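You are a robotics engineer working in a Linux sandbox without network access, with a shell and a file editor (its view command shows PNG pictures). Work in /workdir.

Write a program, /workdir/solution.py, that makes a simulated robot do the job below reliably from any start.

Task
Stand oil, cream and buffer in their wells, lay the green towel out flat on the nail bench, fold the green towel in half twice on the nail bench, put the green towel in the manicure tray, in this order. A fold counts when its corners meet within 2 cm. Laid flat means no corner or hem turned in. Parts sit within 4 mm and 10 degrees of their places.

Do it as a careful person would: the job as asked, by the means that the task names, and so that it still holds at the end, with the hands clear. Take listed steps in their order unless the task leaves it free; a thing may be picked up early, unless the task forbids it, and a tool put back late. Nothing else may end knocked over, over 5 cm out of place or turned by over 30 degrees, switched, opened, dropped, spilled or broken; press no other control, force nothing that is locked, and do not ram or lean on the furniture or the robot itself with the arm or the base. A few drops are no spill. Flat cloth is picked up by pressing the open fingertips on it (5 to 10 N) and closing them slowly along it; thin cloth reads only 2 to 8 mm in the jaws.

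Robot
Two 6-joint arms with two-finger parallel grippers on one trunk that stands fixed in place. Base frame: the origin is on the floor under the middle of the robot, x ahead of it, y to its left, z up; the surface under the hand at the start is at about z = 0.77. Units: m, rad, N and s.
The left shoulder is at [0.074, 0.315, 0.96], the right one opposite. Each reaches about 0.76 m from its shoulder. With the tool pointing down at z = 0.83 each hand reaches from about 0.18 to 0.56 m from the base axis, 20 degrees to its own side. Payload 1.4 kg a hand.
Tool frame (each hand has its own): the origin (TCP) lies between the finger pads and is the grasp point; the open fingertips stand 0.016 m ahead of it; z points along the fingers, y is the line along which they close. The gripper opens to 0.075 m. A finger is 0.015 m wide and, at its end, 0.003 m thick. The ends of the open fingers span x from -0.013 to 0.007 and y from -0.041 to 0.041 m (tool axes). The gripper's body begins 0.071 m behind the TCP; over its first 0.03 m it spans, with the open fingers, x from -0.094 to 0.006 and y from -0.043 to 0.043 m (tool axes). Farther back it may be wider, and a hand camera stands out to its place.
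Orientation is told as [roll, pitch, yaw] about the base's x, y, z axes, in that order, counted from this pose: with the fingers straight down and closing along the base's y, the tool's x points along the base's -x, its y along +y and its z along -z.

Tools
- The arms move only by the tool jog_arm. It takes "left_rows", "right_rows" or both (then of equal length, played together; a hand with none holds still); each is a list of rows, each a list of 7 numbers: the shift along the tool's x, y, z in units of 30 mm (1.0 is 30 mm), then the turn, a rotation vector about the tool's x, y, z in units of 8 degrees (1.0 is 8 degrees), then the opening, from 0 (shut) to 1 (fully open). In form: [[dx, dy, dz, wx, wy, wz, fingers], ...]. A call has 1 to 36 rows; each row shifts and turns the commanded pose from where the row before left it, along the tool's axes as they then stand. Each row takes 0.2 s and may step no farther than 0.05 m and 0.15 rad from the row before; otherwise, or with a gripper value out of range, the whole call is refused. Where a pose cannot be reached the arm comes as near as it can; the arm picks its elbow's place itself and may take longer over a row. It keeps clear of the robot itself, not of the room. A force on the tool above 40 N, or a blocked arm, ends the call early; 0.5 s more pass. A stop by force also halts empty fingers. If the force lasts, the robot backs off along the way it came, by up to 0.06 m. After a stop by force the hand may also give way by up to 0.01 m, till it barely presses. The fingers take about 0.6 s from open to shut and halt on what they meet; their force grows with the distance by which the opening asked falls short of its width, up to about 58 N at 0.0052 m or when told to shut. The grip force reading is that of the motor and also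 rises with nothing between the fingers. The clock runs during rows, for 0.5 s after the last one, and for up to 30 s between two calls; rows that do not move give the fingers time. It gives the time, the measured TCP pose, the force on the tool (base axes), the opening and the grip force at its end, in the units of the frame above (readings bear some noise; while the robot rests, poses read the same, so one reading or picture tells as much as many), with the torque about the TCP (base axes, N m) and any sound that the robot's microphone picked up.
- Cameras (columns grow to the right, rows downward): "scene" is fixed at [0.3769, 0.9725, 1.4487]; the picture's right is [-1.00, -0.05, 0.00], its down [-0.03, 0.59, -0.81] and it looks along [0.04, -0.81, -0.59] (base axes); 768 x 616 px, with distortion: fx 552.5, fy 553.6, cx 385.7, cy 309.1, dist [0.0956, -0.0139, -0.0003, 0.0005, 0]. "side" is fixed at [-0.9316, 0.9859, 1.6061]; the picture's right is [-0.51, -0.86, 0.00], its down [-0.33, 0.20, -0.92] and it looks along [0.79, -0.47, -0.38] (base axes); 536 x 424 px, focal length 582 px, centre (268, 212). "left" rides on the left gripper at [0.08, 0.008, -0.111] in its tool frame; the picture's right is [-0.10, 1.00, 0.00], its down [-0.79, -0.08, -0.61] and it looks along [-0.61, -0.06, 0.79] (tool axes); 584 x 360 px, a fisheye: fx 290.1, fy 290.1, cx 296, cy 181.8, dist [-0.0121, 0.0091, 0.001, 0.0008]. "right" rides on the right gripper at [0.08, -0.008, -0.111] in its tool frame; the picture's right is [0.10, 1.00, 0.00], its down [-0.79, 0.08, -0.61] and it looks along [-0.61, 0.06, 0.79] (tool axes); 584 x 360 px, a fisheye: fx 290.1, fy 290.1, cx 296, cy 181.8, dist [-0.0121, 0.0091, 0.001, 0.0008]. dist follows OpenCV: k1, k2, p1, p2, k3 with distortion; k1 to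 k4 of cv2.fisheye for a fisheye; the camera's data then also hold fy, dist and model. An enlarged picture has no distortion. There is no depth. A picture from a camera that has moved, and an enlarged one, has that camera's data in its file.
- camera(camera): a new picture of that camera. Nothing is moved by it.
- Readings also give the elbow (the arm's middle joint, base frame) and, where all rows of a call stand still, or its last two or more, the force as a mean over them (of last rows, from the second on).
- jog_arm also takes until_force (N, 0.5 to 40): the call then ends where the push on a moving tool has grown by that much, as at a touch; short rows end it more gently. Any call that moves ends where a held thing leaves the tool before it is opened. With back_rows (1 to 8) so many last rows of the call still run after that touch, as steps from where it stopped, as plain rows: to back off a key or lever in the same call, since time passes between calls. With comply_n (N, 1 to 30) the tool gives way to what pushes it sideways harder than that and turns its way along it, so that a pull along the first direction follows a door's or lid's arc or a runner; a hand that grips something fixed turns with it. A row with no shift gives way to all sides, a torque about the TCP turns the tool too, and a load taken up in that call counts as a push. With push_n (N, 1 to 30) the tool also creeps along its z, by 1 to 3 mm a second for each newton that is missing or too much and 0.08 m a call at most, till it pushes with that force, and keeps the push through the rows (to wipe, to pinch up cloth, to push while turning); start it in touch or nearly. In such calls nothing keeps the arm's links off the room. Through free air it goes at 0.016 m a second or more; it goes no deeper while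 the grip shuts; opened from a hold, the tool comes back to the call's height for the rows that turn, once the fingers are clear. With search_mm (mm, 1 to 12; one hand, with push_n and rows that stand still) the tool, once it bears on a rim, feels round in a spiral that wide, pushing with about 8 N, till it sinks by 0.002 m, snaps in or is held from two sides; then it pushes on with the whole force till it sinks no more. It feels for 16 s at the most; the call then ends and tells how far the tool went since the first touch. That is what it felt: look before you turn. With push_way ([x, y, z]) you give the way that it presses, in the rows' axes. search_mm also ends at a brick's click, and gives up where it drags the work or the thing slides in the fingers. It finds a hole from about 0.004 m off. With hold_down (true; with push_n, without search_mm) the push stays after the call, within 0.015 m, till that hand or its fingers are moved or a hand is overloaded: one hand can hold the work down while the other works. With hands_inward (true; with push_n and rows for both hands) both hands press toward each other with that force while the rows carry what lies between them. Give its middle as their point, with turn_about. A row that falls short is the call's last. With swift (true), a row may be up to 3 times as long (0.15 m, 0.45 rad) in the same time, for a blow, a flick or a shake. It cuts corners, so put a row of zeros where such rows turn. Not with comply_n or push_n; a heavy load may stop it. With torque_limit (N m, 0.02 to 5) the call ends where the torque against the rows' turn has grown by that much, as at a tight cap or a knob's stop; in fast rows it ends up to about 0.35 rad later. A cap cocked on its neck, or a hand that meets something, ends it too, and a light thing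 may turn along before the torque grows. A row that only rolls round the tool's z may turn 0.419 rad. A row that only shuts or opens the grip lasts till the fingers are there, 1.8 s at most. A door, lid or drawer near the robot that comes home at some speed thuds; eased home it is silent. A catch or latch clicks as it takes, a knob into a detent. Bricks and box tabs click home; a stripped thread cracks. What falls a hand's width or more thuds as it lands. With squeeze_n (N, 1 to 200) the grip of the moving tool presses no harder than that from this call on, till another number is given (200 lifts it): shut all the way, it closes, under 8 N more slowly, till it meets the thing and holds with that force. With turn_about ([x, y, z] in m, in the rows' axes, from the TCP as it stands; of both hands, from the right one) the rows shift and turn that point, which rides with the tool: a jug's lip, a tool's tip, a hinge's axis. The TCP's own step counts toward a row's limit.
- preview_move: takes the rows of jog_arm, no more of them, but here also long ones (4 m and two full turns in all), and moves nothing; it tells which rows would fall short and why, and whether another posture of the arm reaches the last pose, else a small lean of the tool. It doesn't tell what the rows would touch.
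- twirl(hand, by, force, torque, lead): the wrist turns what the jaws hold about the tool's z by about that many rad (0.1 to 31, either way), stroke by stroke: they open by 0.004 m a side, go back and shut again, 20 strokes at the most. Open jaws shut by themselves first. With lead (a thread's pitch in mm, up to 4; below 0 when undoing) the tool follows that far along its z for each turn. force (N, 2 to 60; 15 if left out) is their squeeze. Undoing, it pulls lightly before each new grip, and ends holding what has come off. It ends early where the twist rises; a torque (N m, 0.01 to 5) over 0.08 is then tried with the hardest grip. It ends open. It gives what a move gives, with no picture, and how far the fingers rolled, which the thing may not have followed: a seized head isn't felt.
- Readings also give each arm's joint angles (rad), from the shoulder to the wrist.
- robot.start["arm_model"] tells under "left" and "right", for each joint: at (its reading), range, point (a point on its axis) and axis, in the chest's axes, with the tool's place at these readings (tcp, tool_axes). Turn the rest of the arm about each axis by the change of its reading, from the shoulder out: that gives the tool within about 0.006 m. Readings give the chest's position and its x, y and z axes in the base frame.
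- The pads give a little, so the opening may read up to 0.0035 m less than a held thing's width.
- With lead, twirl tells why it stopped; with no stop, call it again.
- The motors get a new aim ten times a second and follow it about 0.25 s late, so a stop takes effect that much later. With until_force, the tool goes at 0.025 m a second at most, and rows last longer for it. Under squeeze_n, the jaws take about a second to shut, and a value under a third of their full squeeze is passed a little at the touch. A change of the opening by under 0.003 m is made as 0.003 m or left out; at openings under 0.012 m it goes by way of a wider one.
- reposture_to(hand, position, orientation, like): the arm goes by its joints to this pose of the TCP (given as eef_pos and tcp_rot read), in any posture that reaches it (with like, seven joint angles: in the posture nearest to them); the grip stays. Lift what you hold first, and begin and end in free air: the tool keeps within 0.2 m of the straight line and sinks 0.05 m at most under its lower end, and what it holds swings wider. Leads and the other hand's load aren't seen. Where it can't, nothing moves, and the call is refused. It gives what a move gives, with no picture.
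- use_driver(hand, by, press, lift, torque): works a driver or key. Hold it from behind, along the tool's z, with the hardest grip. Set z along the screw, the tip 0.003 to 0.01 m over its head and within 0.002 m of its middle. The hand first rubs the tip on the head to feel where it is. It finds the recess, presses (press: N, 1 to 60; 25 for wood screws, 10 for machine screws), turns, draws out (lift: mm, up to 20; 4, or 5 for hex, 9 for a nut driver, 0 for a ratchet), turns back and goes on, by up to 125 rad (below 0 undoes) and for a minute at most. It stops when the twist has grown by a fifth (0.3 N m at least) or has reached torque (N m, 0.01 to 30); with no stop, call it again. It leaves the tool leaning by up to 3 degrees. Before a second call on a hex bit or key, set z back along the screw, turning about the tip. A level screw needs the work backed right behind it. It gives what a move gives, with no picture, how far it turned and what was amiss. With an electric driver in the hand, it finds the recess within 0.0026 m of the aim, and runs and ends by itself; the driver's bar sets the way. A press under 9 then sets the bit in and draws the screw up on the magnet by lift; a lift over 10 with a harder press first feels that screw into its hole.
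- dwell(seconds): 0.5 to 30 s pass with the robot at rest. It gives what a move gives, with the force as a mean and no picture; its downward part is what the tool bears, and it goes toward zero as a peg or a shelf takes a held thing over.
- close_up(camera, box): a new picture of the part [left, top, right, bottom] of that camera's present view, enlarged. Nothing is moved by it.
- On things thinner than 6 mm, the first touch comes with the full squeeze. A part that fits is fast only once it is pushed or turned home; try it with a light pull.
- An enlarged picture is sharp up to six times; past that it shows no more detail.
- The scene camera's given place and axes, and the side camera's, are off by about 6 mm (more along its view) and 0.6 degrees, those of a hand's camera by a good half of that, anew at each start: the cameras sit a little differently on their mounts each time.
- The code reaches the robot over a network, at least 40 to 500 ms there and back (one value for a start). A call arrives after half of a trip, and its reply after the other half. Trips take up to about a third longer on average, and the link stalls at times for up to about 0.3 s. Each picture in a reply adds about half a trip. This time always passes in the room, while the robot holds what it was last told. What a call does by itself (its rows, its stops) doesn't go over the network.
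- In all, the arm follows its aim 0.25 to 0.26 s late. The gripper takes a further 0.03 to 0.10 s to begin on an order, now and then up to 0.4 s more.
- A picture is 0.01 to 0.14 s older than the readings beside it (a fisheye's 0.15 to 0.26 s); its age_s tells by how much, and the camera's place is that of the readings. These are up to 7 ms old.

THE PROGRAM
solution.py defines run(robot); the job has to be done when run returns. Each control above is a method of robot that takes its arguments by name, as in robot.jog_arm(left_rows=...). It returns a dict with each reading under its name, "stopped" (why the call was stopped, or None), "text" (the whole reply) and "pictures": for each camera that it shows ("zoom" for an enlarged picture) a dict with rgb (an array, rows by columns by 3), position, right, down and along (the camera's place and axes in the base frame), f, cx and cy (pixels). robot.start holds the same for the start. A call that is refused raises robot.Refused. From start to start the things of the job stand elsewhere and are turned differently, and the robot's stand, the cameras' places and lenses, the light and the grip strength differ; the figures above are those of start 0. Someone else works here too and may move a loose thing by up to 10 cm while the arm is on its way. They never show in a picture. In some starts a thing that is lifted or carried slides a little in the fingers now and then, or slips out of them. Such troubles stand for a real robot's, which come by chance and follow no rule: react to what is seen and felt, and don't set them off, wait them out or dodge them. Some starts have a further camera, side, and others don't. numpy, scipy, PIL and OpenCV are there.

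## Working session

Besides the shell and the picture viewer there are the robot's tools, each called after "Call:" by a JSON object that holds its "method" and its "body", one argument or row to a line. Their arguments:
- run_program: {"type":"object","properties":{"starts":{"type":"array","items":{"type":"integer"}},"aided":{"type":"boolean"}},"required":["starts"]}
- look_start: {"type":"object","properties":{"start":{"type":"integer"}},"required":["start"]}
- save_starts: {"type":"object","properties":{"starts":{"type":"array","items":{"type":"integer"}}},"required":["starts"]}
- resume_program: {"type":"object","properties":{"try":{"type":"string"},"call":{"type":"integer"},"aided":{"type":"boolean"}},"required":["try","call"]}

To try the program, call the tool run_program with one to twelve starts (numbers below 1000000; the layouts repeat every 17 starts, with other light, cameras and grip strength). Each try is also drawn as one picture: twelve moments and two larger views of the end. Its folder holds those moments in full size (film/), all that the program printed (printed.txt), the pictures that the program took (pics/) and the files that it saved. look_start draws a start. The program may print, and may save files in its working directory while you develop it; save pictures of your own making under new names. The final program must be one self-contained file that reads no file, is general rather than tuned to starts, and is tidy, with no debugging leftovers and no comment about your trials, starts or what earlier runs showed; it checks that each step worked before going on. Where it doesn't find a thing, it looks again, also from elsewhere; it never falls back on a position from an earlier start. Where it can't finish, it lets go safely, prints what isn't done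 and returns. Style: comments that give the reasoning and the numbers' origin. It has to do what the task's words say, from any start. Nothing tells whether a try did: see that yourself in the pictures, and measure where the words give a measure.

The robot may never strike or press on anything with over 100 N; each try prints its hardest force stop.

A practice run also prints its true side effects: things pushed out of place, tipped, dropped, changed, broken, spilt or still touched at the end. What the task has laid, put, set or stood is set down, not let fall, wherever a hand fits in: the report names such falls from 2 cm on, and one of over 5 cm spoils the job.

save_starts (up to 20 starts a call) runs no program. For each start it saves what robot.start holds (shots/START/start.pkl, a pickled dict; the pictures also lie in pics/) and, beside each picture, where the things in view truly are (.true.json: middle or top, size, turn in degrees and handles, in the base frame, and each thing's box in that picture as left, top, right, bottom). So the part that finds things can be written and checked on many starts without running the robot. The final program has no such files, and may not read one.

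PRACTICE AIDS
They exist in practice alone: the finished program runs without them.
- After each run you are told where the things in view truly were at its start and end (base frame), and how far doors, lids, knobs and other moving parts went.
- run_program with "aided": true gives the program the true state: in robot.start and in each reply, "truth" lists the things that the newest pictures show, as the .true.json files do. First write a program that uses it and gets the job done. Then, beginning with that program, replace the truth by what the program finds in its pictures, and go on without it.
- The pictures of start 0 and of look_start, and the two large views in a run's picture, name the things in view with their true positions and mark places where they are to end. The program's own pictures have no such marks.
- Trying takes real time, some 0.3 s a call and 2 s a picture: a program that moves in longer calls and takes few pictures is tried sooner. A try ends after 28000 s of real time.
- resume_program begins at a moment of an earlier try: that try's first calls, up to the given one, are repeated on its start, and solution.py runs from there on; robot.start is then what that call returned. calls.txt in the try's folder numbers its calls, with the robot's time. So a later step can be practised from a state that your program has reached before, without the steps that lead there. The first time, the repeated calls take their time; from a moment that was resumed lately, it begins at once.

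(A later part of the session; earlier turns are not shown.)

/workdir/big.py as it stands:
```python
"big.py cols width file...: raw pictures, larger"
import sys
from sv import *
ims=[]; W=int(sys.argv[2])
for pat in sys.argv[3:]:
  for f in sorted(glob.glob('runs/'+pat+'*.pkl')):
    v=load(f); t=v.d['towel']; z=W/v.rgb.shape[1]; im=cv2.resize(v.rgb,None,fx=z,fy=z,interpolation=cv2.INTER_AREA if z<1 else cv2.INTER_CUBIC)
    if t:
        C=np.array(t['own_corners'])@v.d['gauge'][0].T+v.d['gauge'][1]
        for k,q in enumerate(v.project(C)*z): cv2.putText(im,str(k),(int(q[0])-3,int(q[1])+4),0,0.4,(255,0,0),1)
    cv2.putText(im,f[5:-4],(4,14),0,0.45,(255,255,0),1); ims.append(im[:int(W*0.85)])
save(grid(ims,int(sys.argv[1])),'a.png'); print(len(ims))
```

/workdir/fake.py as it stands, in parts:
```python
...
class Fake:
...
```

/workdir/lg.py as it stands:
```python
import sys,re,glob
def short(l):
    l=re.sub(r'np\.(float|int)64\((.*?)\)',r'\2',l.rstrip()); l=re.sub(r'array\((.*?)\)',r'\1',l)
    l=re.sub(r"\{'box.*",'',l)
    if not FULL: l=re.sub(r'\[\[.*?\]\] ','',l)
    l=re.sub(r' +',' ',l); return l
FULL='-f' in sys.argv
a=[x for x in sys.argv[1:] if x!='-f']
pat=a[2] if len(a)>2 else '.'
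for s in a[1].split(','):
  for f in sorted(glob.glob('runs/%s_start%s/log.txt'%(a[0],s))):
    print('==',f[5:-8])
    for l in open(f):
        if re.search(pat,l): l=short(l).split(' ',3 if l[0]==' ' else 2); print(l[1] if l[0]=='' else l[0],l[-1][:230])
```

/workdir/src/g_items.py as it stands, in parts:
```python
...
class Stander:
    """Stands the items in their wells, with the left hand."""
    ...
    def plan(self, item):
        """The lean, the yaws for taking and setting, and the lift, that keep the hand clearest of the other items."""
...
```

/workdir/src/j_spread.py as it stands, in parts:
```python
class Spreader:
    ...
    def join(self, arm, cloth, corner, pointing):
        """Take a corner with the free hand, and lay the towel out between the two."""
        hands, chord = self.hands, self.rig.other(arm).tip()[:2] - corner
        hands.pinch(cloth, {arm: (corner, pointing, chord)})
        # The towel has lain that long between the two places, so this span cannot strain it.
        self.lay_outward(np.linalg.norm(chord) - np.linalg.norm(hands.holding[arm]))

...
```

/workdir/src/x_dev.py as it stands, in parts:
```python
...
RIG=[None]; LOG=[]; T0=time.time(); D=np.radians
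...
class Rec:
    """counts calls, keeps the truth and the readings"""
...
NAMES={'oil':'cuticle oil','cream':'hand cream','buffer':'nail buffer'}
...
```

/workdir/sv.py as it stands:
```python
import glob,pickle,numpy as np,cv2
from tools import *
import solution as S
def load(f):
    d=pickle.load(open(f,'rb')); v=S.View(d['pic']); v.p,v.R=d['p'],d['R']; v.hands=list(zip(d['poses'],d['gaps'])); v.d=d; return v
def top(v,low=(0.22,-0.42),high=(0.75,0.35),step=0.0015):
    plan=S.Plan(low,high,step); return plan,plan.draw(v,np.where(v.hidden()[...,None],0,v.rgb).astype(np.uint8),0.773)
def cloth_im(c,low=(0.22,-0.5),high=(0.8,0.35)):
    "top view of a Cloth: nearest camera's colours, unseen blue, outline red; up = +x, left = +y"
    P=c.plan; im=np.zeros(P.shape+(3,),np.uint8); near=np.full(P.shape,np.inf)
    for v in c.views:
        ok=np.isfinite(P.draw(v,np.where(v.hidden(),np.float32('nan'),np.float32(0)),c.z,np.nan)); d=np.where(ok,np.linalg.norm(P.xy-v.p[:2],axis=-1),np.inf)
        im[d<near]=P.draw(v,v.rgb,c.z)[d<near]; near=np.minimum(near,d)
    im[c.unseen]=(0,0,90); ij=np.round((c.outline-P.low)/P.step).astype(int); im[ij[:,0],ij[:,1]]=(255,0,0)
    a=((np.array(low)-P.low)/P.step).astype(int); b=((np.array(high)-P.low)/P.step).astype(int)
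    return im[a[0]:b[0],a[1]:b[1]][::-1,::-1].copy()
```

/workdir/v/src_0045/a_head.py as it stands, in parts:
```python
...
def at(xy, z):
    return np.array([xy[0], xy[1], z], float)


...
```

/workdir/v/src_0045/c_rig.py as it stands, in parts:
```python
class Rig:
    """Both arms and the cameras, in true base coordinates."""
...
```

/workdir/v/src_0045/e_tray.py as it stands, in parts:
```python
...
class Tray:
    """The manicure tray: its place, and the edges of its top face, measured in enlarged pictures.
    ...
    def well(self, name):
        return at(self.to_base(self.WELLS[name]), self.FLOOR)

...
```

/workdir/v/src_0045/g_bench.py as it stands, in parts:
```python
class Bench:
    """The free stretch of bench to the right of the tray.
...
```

View /workdir/v/a.png

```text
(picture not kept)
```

```bash
cd /workdir && python3 lg.py 036 17,31,22,32 'hangs in|down' -f | sed 's/top [01].*//' | cut -c1-170; python3 lg.py 018 '*' 'hangs in|down' -f | sed 's/top [01].*//' | cut -c1-170
```

```text
== 036_start17
566.6 #292 hangs in [[643, -115, 277], [643, 182, 256], [699, 216, 92], [628, -166, 96]] open 0.21 
571.7 #293 down [[371.1, 170.6, 791.3], [ 347.4, -110.6, 780.1]] [[338, -110, 2], [358, 182, 8], [543, 250, 3], [550, -163, 7]] open 0.69 
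632.0 #330 hangs in [[662, -165, 101], [625, 221, 100], [641, 175, 282], [641, -113, 278]] open 0.23 
637.1 #331 down [[341.9, 180.5, 775.8], [ 345.7, -110.3, 778. ]] [[530, -164, 4], [566, 228, 3], [338, 195, 2], [337, -120, 3]] open 0.73 
699.7 #370 hangs in [[647, -114, 272], [639, 180, 272], [655, 224, 89], [659, -162, 90]] open 0.24 
704.8 #371 down [[335. , 179.6, 775.7], [ 344.9, -108.7, 777.9]] [[335, -118, 3], [330, 197, 3], [575, 239, 3], [526, -162, 3]] open 0.79 
== 036_start31
380.8 #189 hangs in [[655, 148, 121], [638, -238, 84], [651, -211, 275], [653, 81, 266]] open 0.24 
385.9 #190 down [[351.2, 84.8, 777.5], [ 360.7, -204. , 776.8]] [[596, 149, 3], [550, -257, 5], [352, -211, 3], [338, 107, 3]] open 0.81 
450.9 #228 hangs in [[658, 82, 271], [653, -185, 276], [663, -266, 122], [653, 119, 94]] open 0.26 
456.0 #229 down [[349.9, 86.7, 777. ], [ 346.8, -206.8, 773.3]] [[343, 108, 2], [356, -188, 3], [563, -277, 3], [576, 134, 3]] open 0.85 
517.4 #265 hangs in [[672, 129, 88], [685, -241, 106], [665, -211, 267], [660, 87, 269]] open 0.18 
522.5 #266 down [[342.8, 85.3, 777. ], [ 341.9, -205.1, 774.8]] [[603, 134, 3], [579, -277, 11], [343, -201, 3], [342, 107, 2]] open 0.92 
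861.3 #427 hangs in [[704, 128, 103], [704, -246, 111], [651, -208, 279], [652, 90, 268]] open 0.25 
866.5 #428 down [[350.4, 87. , 777. ], [ 345.1, -210.2, 771.9]] [[534, 141, 3], [526, -266, 3], [336, -219, 2], [342, 109, 3]] open 0.80 
== 036_start22
471.0 #298 hangs in [[646, 130, 259], [645, -175, 278], [685, -228, 90], [664, 174, 75]] open 0.18 
476.1 #299 down [[343.2, 122.5, 777.4], [ 360.2, -164.8, 779.6]] [[339, 140, 2], [356, -183, 3], [544, -239, 3], [591, 175, 3]] open 0.80 
531.1 #337 hangs in [[654, 175, 94], [648, -223, 89], [641, -179, 276], [644, 131, 272]] open 0.23 
536.0 #338 down [[344.8, 120.2, 777. ], [ 364.8, -163.4, 782.1]] [[578, 174, 3], [580, -239, 3], [355, -177, 3], [339, 140, 3]] open 0.82 
590.8 #376 hangs in [[647, 125, 258], [645, -178, 276], [664, -231, 94], [650, 158, 69]] open 0.23 
595.6 #377 down [[341. , 118.9, 777.9], [ 342. , -164.6, 776.8]] [[336, 136, 2], [339, -184, 3], [574, -235, 3], [570, 177, 3]] open 0.84 
713.0 #442 hangs in [[632, 171, 91], [636, -231, 102], [649, -182, 274], [646, 127, 270]] open 0.18 
717.9 #443 down [[339.7, 126.6, 776.1], [ 358.2, -164.9, 783.3]] [[560, 170, 3], [521, -239, 5], [347, -175, 3], [334, 147, 3]] open 0.82 
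781.2 #480 hangs in [[648, 118, 270], [641, -179, 278], [663, -230, 95], [630, 161, 83]] open 0.21 
786.1 #481 down [[344.3, 120.9, 776.3], [ 343.3, -169.6, 778.4]] [[341, 138, 2], [337, -188, 3], [564, -236, 3], [578, 175, 3]] open 0.83 
839.8 #518 hangs in [[648, 174, 79], [608, -216, 92], [646, -172, 276], [648, 128, 260]] open 0.18 
844.5 #519 down [[344.2, 117.3, 776. ], [ 355. , -165.4, 782. ]] [[605, 180, 3], [560, -218, 3], [347, -179, 3], [342, 137, 2]] open 0.91 
== 036_start32
588.1 #261 hangs in [[597, -272, 260], [599, 29, 272], [666, 50, 110], [588, -303, 72]] open 0.21 
593.4 #262 down [[296.5, 20.8, 776.9], [ 292.2, -274.6, 775.2]] [[286, -291, 2], [287, 41, 3], [499, 103, 17], [543, -302, 11]] open 0.81 
661.4 #298 hangs in [[599, -324, 83], [563, 65, 89], [597, 24, 270], [595, -273, 265]] open 0.18 
666.5 #299 down [[299.1, 19.6, 776.3], [ 289.4, -271.8, 775. ]] [[544, -332, 4], [546, 82, 3], [294, 36, 2], [290, -288, 2]] open 0.92 
734.3 #335 hangs in [[593, -276, 263], [598, 26, 275], [600, 90, 101], [588, -313, 71]] open 0.19 
739.3 #336 down [[299.9, 16.6, 778.3], [ 294.2, -267.6, 774.7]] [[291, -285, 2], [293, 36, 3], [496, 80, 3], [492, -318, 3]] open 0.80 
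== 018_start0
== 018_start1
== 018_start10
== 018_start12
294.1 #125 down [[383.7, 178.9, 772.1], [ 379.5, -124.2, 769.9]] [[359, 194, 3], [377, -138, 3], [632, -164, 3], [630, 248, 3]] open 0.91 
== 018_start15
== 018_start2
== 018_start3
== 018_start8
```

```bash
cd /workdir && ls runs/036_start22 runs/036_start22/film | grep -v pkl | tr '\n' ' '; head -5 runs/036_start22/calls.txt; for s in 22 32 17 31; do awk 'NR%28==1{printf "%s/%s ", $1,$2}' runs/036_start$s/log.txt; echo; done; nproc; uptime
```

```text
runs/036_start22: calls.txt film film.png log.txt pics printed.txt solution.py  runs/036_start22/film: 00_0s.png 01_43s.png 02_79s.png 03_122s.png 04_172s.png 05_238s.png 06_299s.png 07_415s.png 08_571s.png 09_747s.png 10_828s.png 11_956s.png 1 4.8 s jog_arm
2 4.9 s camera
3 6.7 s close_up
4 9.9 s jog_arm
5 10.1 s camera
4.8/12 121.5/421 248.4/825 354.9/1428 454.1/1886 525.2/2252 609.0/2685 707.1/3370 792.3/3836 879.0/4291 
2.8/10 135.7/446 283.1/867 411.0/1625 571.1/2523 656.9/2949 758.3/3441 916.8/4413 
2.9/10 121.0/400 246.0/1010 374.6/1708 502.3/2437 595.1/2948 682.0/3393 799.0/4035 930.5/4855 
4.5/13 117.8/394 255.6/1009 374.5/1710 463.6/2169 563.5/2678 702.6/3448 851.7/4122 
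2
 02:42:31 up 14:22,  0 users,  load average: 0.12, 0.24, 0.13
```

View /workdir/runs/036_start22/film.png

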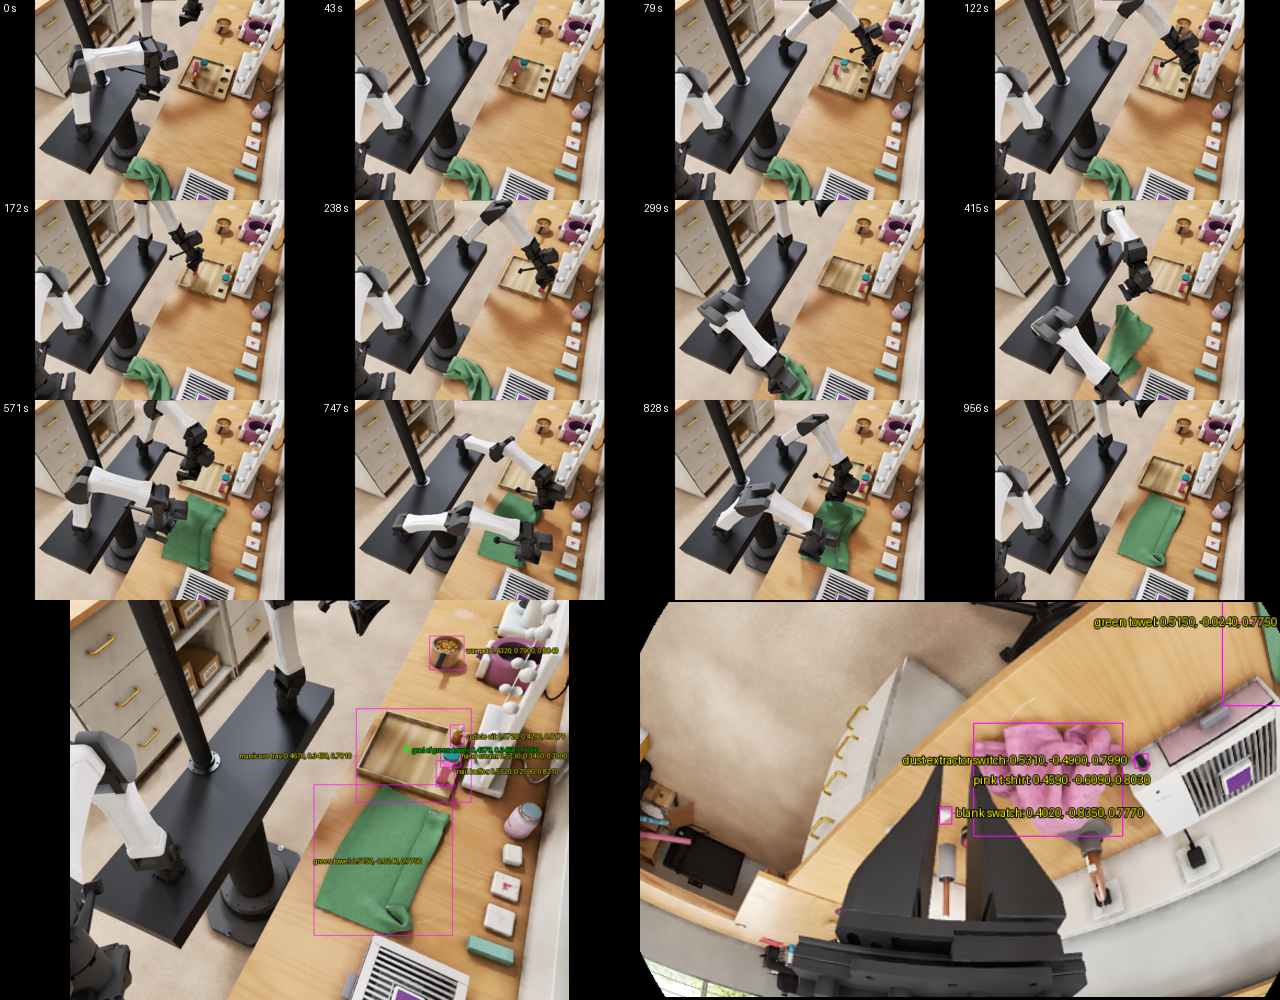

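```bash
cd /workdir && ls -l --time-style=full-iso runs/036_start*/s001* | awk '{print $7,$9}'; ls runs/036_start44 | grep pkl | tr '\n' ' '; python3 big.py 3 560 '036_start44/s01[789]' '036_start44/s02[0-5]'
```

```text
01:09:22.542580310 runs/036_start17/s001_find_tray.pkl
01:09:17.979998279 runs/036_start20/s001_find_tray.pkl
01:09:20.824165921 runs/036_start22/s001_find_tray.pkl
01:09:27.212780152 runs/036_start31/s001_find_tray.pkl
01:09:24.036795383 runs/036_start32/s001_find_tray.pkl
01:09:20.322450077 runs/036_start44/s001_find_tray.pkl
g015_oil.pkl g023_cream.pkl s001_find_tray.pkl s002_look.pkl s003_look.pkl s004_look.pkl s005_look.pkl s006_look.pkl s007_look.pkl s008_look.pkl s009_look.pkl s010_track_tray.pkl s011_look.pkl s012_genexpr.pkl s013_look.pkl s014_look.pkl s016_track_tray.pkl s017_look.pkl s018_track_tray.pkl s019_look.pkl s020_genexpr.pkl s021_look.pkl s022_look.pkl s024_track_tray.pkl s025_track_tray.pkl s026_track_tray.pkl s027_look.pkl s028_track_tray.pkl 8
```

View /workdir/v/a.png

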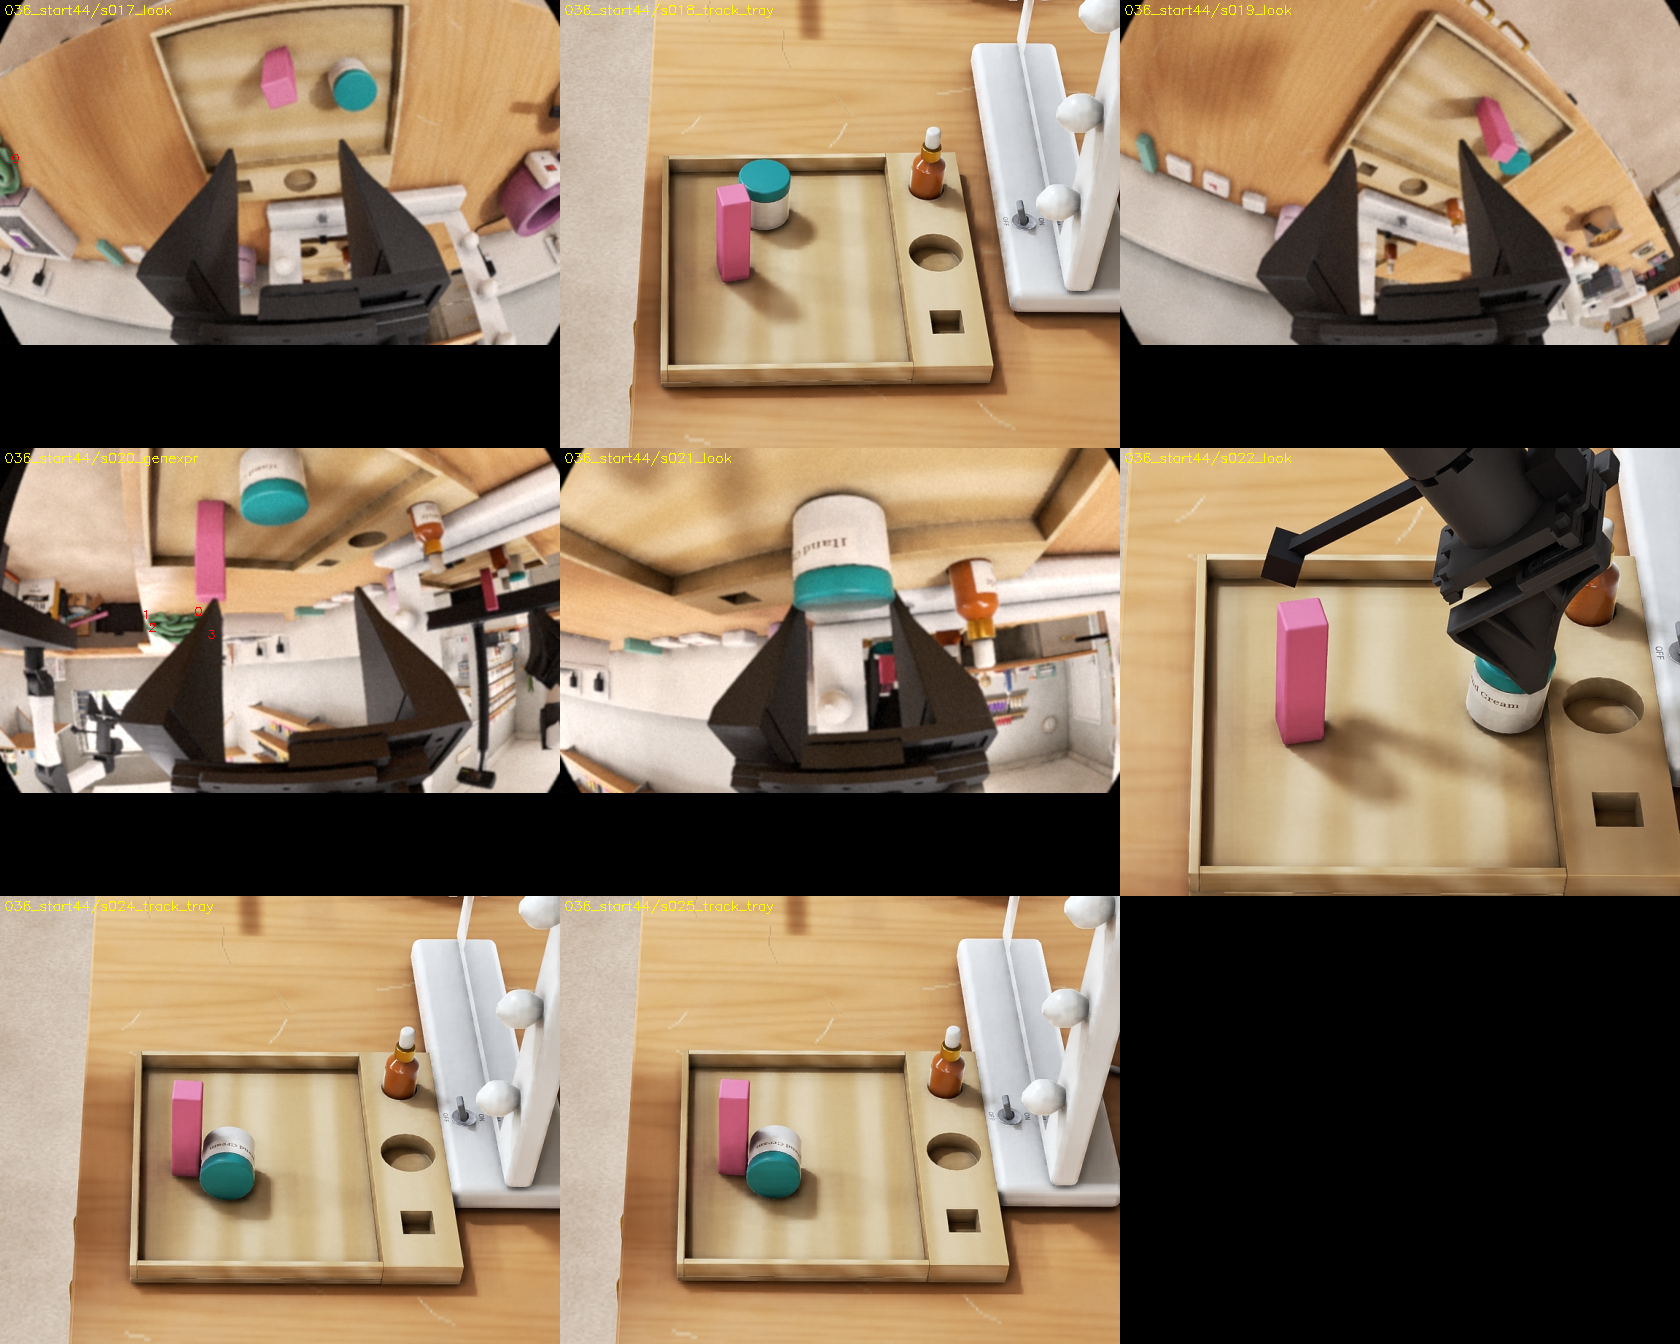

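```bash
cd /workdir && cat > t_plan.py <<'E'
import sys,json,pickle,numpy as np,solution as S
from fake import Fake
S.log=lambda *a:0
def setup(i,shift=(0,0,0),off=None):
    f=Fake(i); T={t['name']:t for t in f.truth if 'top' not in t}; b=[t for t in f.truth if t['name']=='nail bench'][0]['top']; tr=T['manicure tray']
    rig=S.RIG[0]=S.Rig(S.Rec(f)); tray=S.Tray(tr['centre'][:2],np.radians(tr['yaw'])); B=S.Bench.__new__(S.Bench); B.edge=b[0]-0.215
    for a in rig.arms:
        a.fence=np.array([tray.p[0]+0.158,b[1]+0.25]); a.shift=np.array(shift,float)
        if off is not None: a.offset=np.array(off)
    st=S.Stander(rig,tray,B)
    for it in st.items:
        t=T.get(S.NAMES[it.name])
        if t is None: return None
        it.foot=S.at(t['centre'],tray.FLOOR); it.yaw=np.radians(t['yaw'])
    return st
if __name__=='__main__':
  for i in map(int,sys.argv[1:] or range(17)):
    for sh,off in (((0,0,0),None),((-0.015,0,0),[0,0,0.01,0.04,0,0]),((-0.015,0,0),[0,0,-0.01,-0.04,0,0])):
        st=setup(i,sh,off); out=[]
        if st is None: print(i,'hidden'); break
        S.log=lambda *a:out.append(' '.join(map(str,a[1:])))
        for it in st.items:
            try: st.plan(it)
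            except S.Lost as l: out.append(it.name+' NO ROOM')
            it.foot,it.yaw=st.tray.well(it.name),st.tray.yaw
        print(i,' | '.join(out))
E
time python3 t_plan.py 0 1 2 3 9 10 11 12 13 14 15 16 2>&1 | sed 's/score //g; s/lift //g'; grep -h "plan" runs/036_start{22,32}/log.txt
```

```text
0 oil 14.7 [30. 10. 40.] 24.0 | cream 18.6 [25. 10. 30.] 24.0 | buffer 16.7 [30. 16.  4.] 24.0
0 oil 14.7 [30. 10. 40.] 24.0 | cream 18.6 [25. 10. 30.] 24.0 | buffer 16.7 [30. 16.  4.] 24.0
0 oil 14.7 [30. 10. 40.] 24.0 | cream 18.6 [25. 10. 30.] 24.0 | buffer 16.7 [30. 16.  4.] 24.0
1 oil 13.3 [ 40. -40.   0.] 24.0 | cream 15.6 [20. 50. 40.] 24.0 | buffer 16.6 [30. 13.  1.] 24.0
1 oil 13.3 [ 40. -40.   0.] 24.0 | cream 15.6 [20. 50. 40.] 24.0 | buffer 16.6 [30. 13.  1.] 24.0
1 oil 13.3 [ 40. -40.   0.] 24.0 | cream 15.6 [20. 50. 40.] 24.0 | buffer 16.6 [30. 13.  1.] 24.0
2 oil 12.8 [45. 60. 30.] 51.0 | cream 10.5 [ 45. -60.  30.] 66.0 | buffer 17.7 [35. 12.  0.] 24.0
2 oil 12.8 [45. 60. 30.] 51.0 | cream 10.5 [ 45. -60.  30.] 66.0 | buffer 17.7 [35. 12.  0.] 24.0
2 oil 12.8 [45. 60. 30.] 51.0 | cream 10.5 [ 45. -60.  30.] 66.0 | buffer 17.7 [35. 12.  0.] 24.0
3 oil 11.1 [ 45.  60. -20.] 66.0 | cream 11.9 [ 45. -60.  30.] 66.0 | buffer 15.9 [40. 11. -1.] 24.0
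3 oil 11.1 [ 45.  60. -20.] 66.0 | cream 11.9 [ 45. -60.  30.] 66.0 | buffer 15.9 [40. 11. -1.] 24.0
3 oil 11.1 [ 45.  60. -20.] 66.0 | cream 11.9 [ 45. -60.  30.] 66.0 | buffer 15.9 [40. 11. -1.] 24.0
9 oil 11.1 [ 45.  60. -20.] 66.0 | cream 11.8 [ 45. -60.  30.] 66.0 | buffer 15.8 [40. 12.  0.] 24.0
9 oil 11.1 [ 45.  60. -20.] 66.0 | cream 11.8 [ 45. -60.  30.] 66.0 | buffer 15.8 [40. 12.  0.] 24.0
9 oil 11.1 [ 45.  60. -20.] 66.0 | cream 11.8 [ 45. -60.  30.] 66.0 | buffer 15.8 [40. 12.  0.] 24.0
10 oil 11.3 [ 40.  70. -20.] 51.0 | cream 11.5 [ 45. -60.  30.] 66.0 | buffer 16.1 [40. 13.  1.] 24.0
10 oil 11.3 [ 40.  70. -20.] 51.0 | cream 11.5 [ 45. -60.  30.] 66.0 | buffer 16.1 [40. 13.  1.] 24.0
10 oil 11.3 [ 40.  70. -20.] 51.0 | cream 11.5 [ 45. -60.  30.] 66.0 | buffer 16.1 [40. 13.  1.] 24.0
11 oil 12.0 [45. 60. 30.] 51.0 | cream 11.2 [ 45. -60.  30.] 66.0 | buffer 16.7 [40. 12.  0.] 24.0
11 oil 12.0 [45. 60. 30.] 51.0 | cream 11.2 [ 45. -60.  30.] 66.0 | buffer 16.7 [40. 12.  0.] 24.0
11 oil 12.0 [45. 60. 30.] 51.0 | cream 11.2 [ 45. -60.  30.] 66.0 | buffer 16.7 [40. 12.  0.] 24.0
12 oil 12.7 [45. 60. 30.] 51.0 | cream 10.6 [ 45. -60.  30.] 66.0 | buffer 17.8 [35. 12.  0.] 24.0
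12 oil 12.7 [45. 60. 30.] 51.0 | cream 10.6 [ 45. -60.  30.] 66.0 | buffer 17.8 [35. 12.  0.] 24.0
12 oil 12.7 [45. 60. 30.] 51.0 | cream 10.6 [ 45. -60.  30.] 66.0 | buffer 17.8 [35. 12.  0.] 24.0
13 oil 12.7 [45. 60. 30.] 51.0 | cream 10.6 [ 45. -60.  30.] 66.0 | buffer 17.8 [35. 12.  0.] 24.0
13 oil 12.7 [45. 60. 30.] 51.0 | cream 10.6 [ 45. -60.  30.] 66.0 | buffer 17.8 [35. 12.  0.] 24.0
13 oil 12.7 [45. 60. 30.] 51.0 | cream 10.6 [ 45. -60.  30.] 66.0 | buffer 17.8 [35. 12.  0.] 24.0
14 oil 13.5 [ 30. -50.   0.] 24.0 | cream 15.1 [30. 40.  0.] 24.0 | buffer 16.8 [30. 18.  6.] 24.0
14 oil 13.5 [ 30. -50.   0.] 24.0 | cream 15.1 [30. 40.  0.] 24.0 | buffer 16.8 [30. 18.  6.] 24.0
14 oil 13.5 [ 30. -50.   0.] 24.0 | cream 15.1 [30. 40.  0.] 24.0 | buffer 16.8 [30. 18.  6.] 24.0
15 oil 10.7 [ 45.  60. -20.] 66.0 | cream 11.7 [ 45. -60.  30.] 66.0 | buffer 16.0 [35. 12.  0.] 24.0
15 oil 10.7 [ 45.  60. -20.] 66.0 | cream 11.7 [ 45. -60.  30.] 66.0 | buffer 16.0 [35. 12.  0.] 24.0
15 oil 10.7 [ 45.  60. -20.] 66.0 | cream 11.7 [ 45. -60.  30.] 66.0 | buffer 16.0 [35. 12.  0.] 24.0
16 oil 11.1 [ 45.  60. -20.] 66.0 | cream 12.0 [ 45. -60.  30.] 66.0 | buffer 16.3 [35. 11. -1.] 24.0
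16 oil 11.1 [ 45.  60. -20.] 66.0 | cream 12.0 [ 45. -60.  30.] 66.0 | buffer 16.3 [35. 11. -1.] 24.0
16 oil 11.1 [ 45.  60. -20.] 66.0 | cream 12.0 [ 45. -60.  30.] 66.0 | buffer 16.3 [35. 11. -1.] 24.0
  47.0  156 #21 plan oil score 11.9 [ 45.  60. -20.] lift 66.0
 101.7  348 #57 plan cream score 10.3 [ 45. -60.  20.] lift 66.0
 162.8  558 #101 plan buffer score 17.0 [40. 12. -0.] lift 24.0
  53.2  166 #21 plan oil score 10.7 [35. 70.  0.] lift 36.0
 114.7  376 #53 plan cream score 12.3 [ 35. -70.   0.] lift 24.0
 177.2  556 #81 plan buffer score 16.5 [30. 12. -0.] lift 24.0
real	0m27.257s
user	0m27.337s
sys	0m0.084s
```

```bash
cd /workdir && python3 big.py 3 560 '036_start17/s01[01]' '036_start31/s01[01]' '036_start20/s01[01]'; python3 lg.py 036 22,32 'survey|plan|lost|again|bottom|sight|probe|lined' | cut -c1-150
```

```text
6
== 036_start22
47.0 #21 survey [('oil', 0.35, [-0.5, -0.3, 0.0]), ('cream', 0.57, [-0.5, -0.1, 0.0]), ('buffer', 0.85, [0.0, 0.0, 0.0, 0.9])]
47.0 #21 plan oil score 11.9 [ 45. 60. -20.] lift 66.0
57.0 #23 again 0.45 [3.1 2.7 0. ] [2.6, 2.5, 0.0]
67.5 #29 sight 0.24 moved [ 1.6 -0.4 -2.5] [ 0.1 -0.1 0. ] at [ 1.5 1. 66.8] true [-0.5 -4. 1.2] swell [ 0.2 -0.3 -0.3 -0. -0. 0. 0. 0. ]
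86.7 #46 lined 13 [ 1.8 1.3 -0.4]
90.8 #50 probe (0, 0) [-1. 1.5 6.5] [-0.2 0.5 0.2] [-4.2 -2.1 1.2]
92.0 #51 bottom [-1.2 2.1 -0.7] [-0.4 -0.6 2.4]
101.7 #57 survey [('oil', 0.28, [-0.3, 0.3, 0.0]), ('cream', 0.58, [-0.4, -0.2, 0.0]), ('buffer', 0.88, [0.0, 0.2, 0.0, 1.0])]
101.7 #57 plan cream score 10.3 [ 45. -60. 20.] lift 66.0
110.6 #59 again 0.73 [-0.2 -0.8 0. ] [-0.6, -1.1, 0.0]
121.5 #65 sight 0.24 moved [-2.7 -1. 0.5] [ 0.1 -0.4 -0. ] at [-3.6 -2.4 70.2] true [ 0.6 1.4 -1.2] swell [-0.1 -0.2 0.1 -0.1 0.1 0. 0. 0. ]
129.1 #71 lined 3 [-0. 0.7 0.3]
133.1 #75 probe (0, 0) [ 0.1 0.5 15.2] [-0. 0.4 -0.1] [-8.3 1.1 2.1]
134.2 #78 sight 0.34 moved [-0. -1.1 -1.6] [-0.2 0.2 0. ] at [ 3. -1. 18.3] true [ 1. 0. -0.3] swell [-0.1 -0.5 0. -0.1 0. 0. 0. 0.1]
147.6 #90 lined 12 [-0.1 1.3 -0.3]
151.7 #94 probe (0, 0) [-1.6 0.3 11. ] [-0.3 1.4 0.1] [-5.2 -1. 0.4]
152.9 #95 bottom [-1.4 0.6 2.1] [-0.1 -1.5 2. ]
162.8 #101 survey [('oil', 0.3, [-0.3, 0.4, 0.0]), ('cream', 0.49, [-0.7, -0.5, 0.0]), ('buffer', 0.91, [-0.1, 0.3, 0.0, 0.6])]
162.8 #101 plan buffer score 17.0 [40. 12. -0.] lift 24.0
170.2 #103 again 0.96 [5.4 0.4 0. ] [5.4, 0.7, 0.0, 0.7]
181.7 #112 sight 0.46 moved [-1. 1.8 -2.6] [ 0.1 -0.1 -0. ] at [ 2.9 3.3 28.4] true [-0.9 -0.3 -0.4] swell [ 0. -0.3 -0.1 -0. 0. 0. ]
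192.9 #122 lined 8 [-0.1 0.2 -0.4]
196.0 #125 probe (0, 0) [-0.9 0. 13.1] [0.1 0.9 0. ] [-7.1 0.7 5.4]
197.0 #128 sight 0.5 moved [ 0.6 -0.9 -1.4] [ 0.4 -0.1 1.7] at [ 0.4 -0.6 16.2] true [ 0.6 -0.5 -0.2] swell [ 0.1 0.7 -0.1 -0. 0.1 0. ]
212.1 #142 lined 11 [0. 0.4 0.2]
216.3 #146 probe (0, 0) [-0.4 1.1 11.9] [0.2 0.9 0.2] [-8.5 -0.1 4.6]
217.6 #147 bottom [ 0. 1.2 11.6] [-0.7 -0.3 10.6]
233.1 #162 lined 13 [0.7 1.7 0.3]
238.2 #167 probe (1, 0) [ 0.8 0.1 13.4] [0.2 1.6 0.2] [-5.3 1.8 4.3]
243.3 #172 lined 4 [-0. 0.7 -0.2]
248.4 #177 probe (-1, 0) [-2.2 -0.1 7.1] [0.4 3.1 0. ] [-4.7 -0.5 1.3]
249.6 #178 bottom [-1.5 -0.3 1.5] [0.6 0. 3.6]
259.8 #184 survey [('oil', 0.29, [-1.1, 0.3, 0.0]), ('cream', 0.48, [-0.8, -1.0, 0.0]), ('buffer', 0.59, [-0.3, 0.0, 0.0, -2.0])]
== 036_start32
53.2 #21 survey [('oil', 0.39, [-0.4, -0.4, 0.0]), ('cream', 0.59, [0.3, 0.7, 0.0]), ('buffer', 0.79, [0.1, -0.1, 0.0, -0.0])]
53.2 #21 plan oil score 10.7 [35. 70. 0.] lift 36.0
62.0 #23 again 0.42 [-0.9 1.5 0. ] [-1.2, 1.1, 0.0]
74.0 #29 sight 0.35 moved [ 2.4 -3.9 2.2] [-0. 0.1 0. ] at [ 1.7 -4.7 38.2] true [-0.7 -0.3 -1.2] swell [ 0.1 1.5 -0. 0. -0.1 0. -0. -0. ]
94.5 #42 lined 11 [-0.2 -1.7 0.4]
100.3 #46 probe (0, 0) [-0.5 0.1 11.9] [-0.1 0.8 -0.1] [-3.6 -0.5 1.3]
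101.9 #47 bottom [1.5 0.1 1.4] [ 0. -0.6 4.3]
114.7 #53 survey [('oil', 0.3, [-0.5, -0.6, 0.0]), ('cream', 0.62, [0.4, 0.9, 0.0]), ('buffer', 0.88, [0.2, -0.1, 0.0, -0.1])]
114.7 #53 plan cream score 12.3 [ 35. -70. 0.] lift 24.0
124.2 #55 again 0.75 [-3.2 2.4 0. ] [-2.8, 3.2, 0.0]
135.7 #61 sight 0.43 moved [-2.5 -0.3 -0.6] [-0. 0.4 -0. ] at [-2.9 0.9 24. ] true [-0.1 0.1 0. ] swell [ 0.1 -0.7 -0.1 -0.2 -0.1 0.1 -0. 0.1]
147.6 #68 lined 6 [ 0. -0.5 0.4]
150.5 #70 probe (0, 0) [-1.7 0.5 9.9] [0.3 1.7 0.4] [-0.8 -0.8 1.4]
152.1 #71 bottom [-1.8 0.6 0.3] [ 0.4 -0.5 1.2]
164.3 #77 survey [('oil', 0.25, [-0.5, -0.6, 0.0]), ('cream', 0.58, [-0.5, 0.6, 0.0]), ('buffer', 0.9, [0.1, 0.1, 0.0, 0.1])]
177.2 #81 survey [('oil', 0.38, [-0.9, 1.7, 0.0]), ('cream', 0.58, [-0.5, 0.6, 0.0]), ('buffer', 0.9, [0.1, 0.1, 0.0, 0.1])]
177.2 #81 plan buffer score 16.5 [30. 12. -0.] lift 24.0
182.4 #83 again 0.93 [1.9 1.8 0. ] [2.0, 1.9, 0.0, 0.9]
192.6 #89 sight 0.5 moved [-1.3 1.7 0.1] [-0.1 -0. 1.3] at [ 3. 1.5 32.4] true [-0. -0.5 -0.4] swell [ 0.2 0.3 -0.2 -0. 0. 0.1]
218.8 #106 lined 13 [-0.4 -0.6 0.2]
224.9 #110 probe (0, 0) [ 0.4 -0.3 14.6] [0.1 0.6 0.1] [-7.9 2.4 7.1]
226.3 #113 sight 0.49 moved [ 1.1 -2. -0.1] [ 0.3 0.2 -2.6] at [ 2. -3.1 19.6] true [1. 0.1 0.4] swell [-0. -1.3 0. 0. 0.2 -0. ]
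252.2 #130 lined 13 [ 1.2 -0.6 0.3]
254.9 #132 probe (0, 0) [-1.2 0.3 9.6] [0.3 1.2 0. ] [-6.8 1.8 0.3]
256.5 #133 bottom [-1. 0.2 2. ] [-0.7 -0.2 2.2]
269.5 #139 survey [('oil', 0.23, [-0.9, 1.7, 0.0]), ('cream', 0.48, [-0.9, -0.1, 0.0]), ('buffer', 0.53, [0.1, -1.3, 0.0, -0.3])]
283.1 #143 survey [('oil', 0.33, [-0.8, 3.8, 0.0]), ('cream', 0.48, [-0.9, -0.1, 0.0]), ('buffer', 0.53, [0.1, -1.3, 0.0, -0.3])]
```

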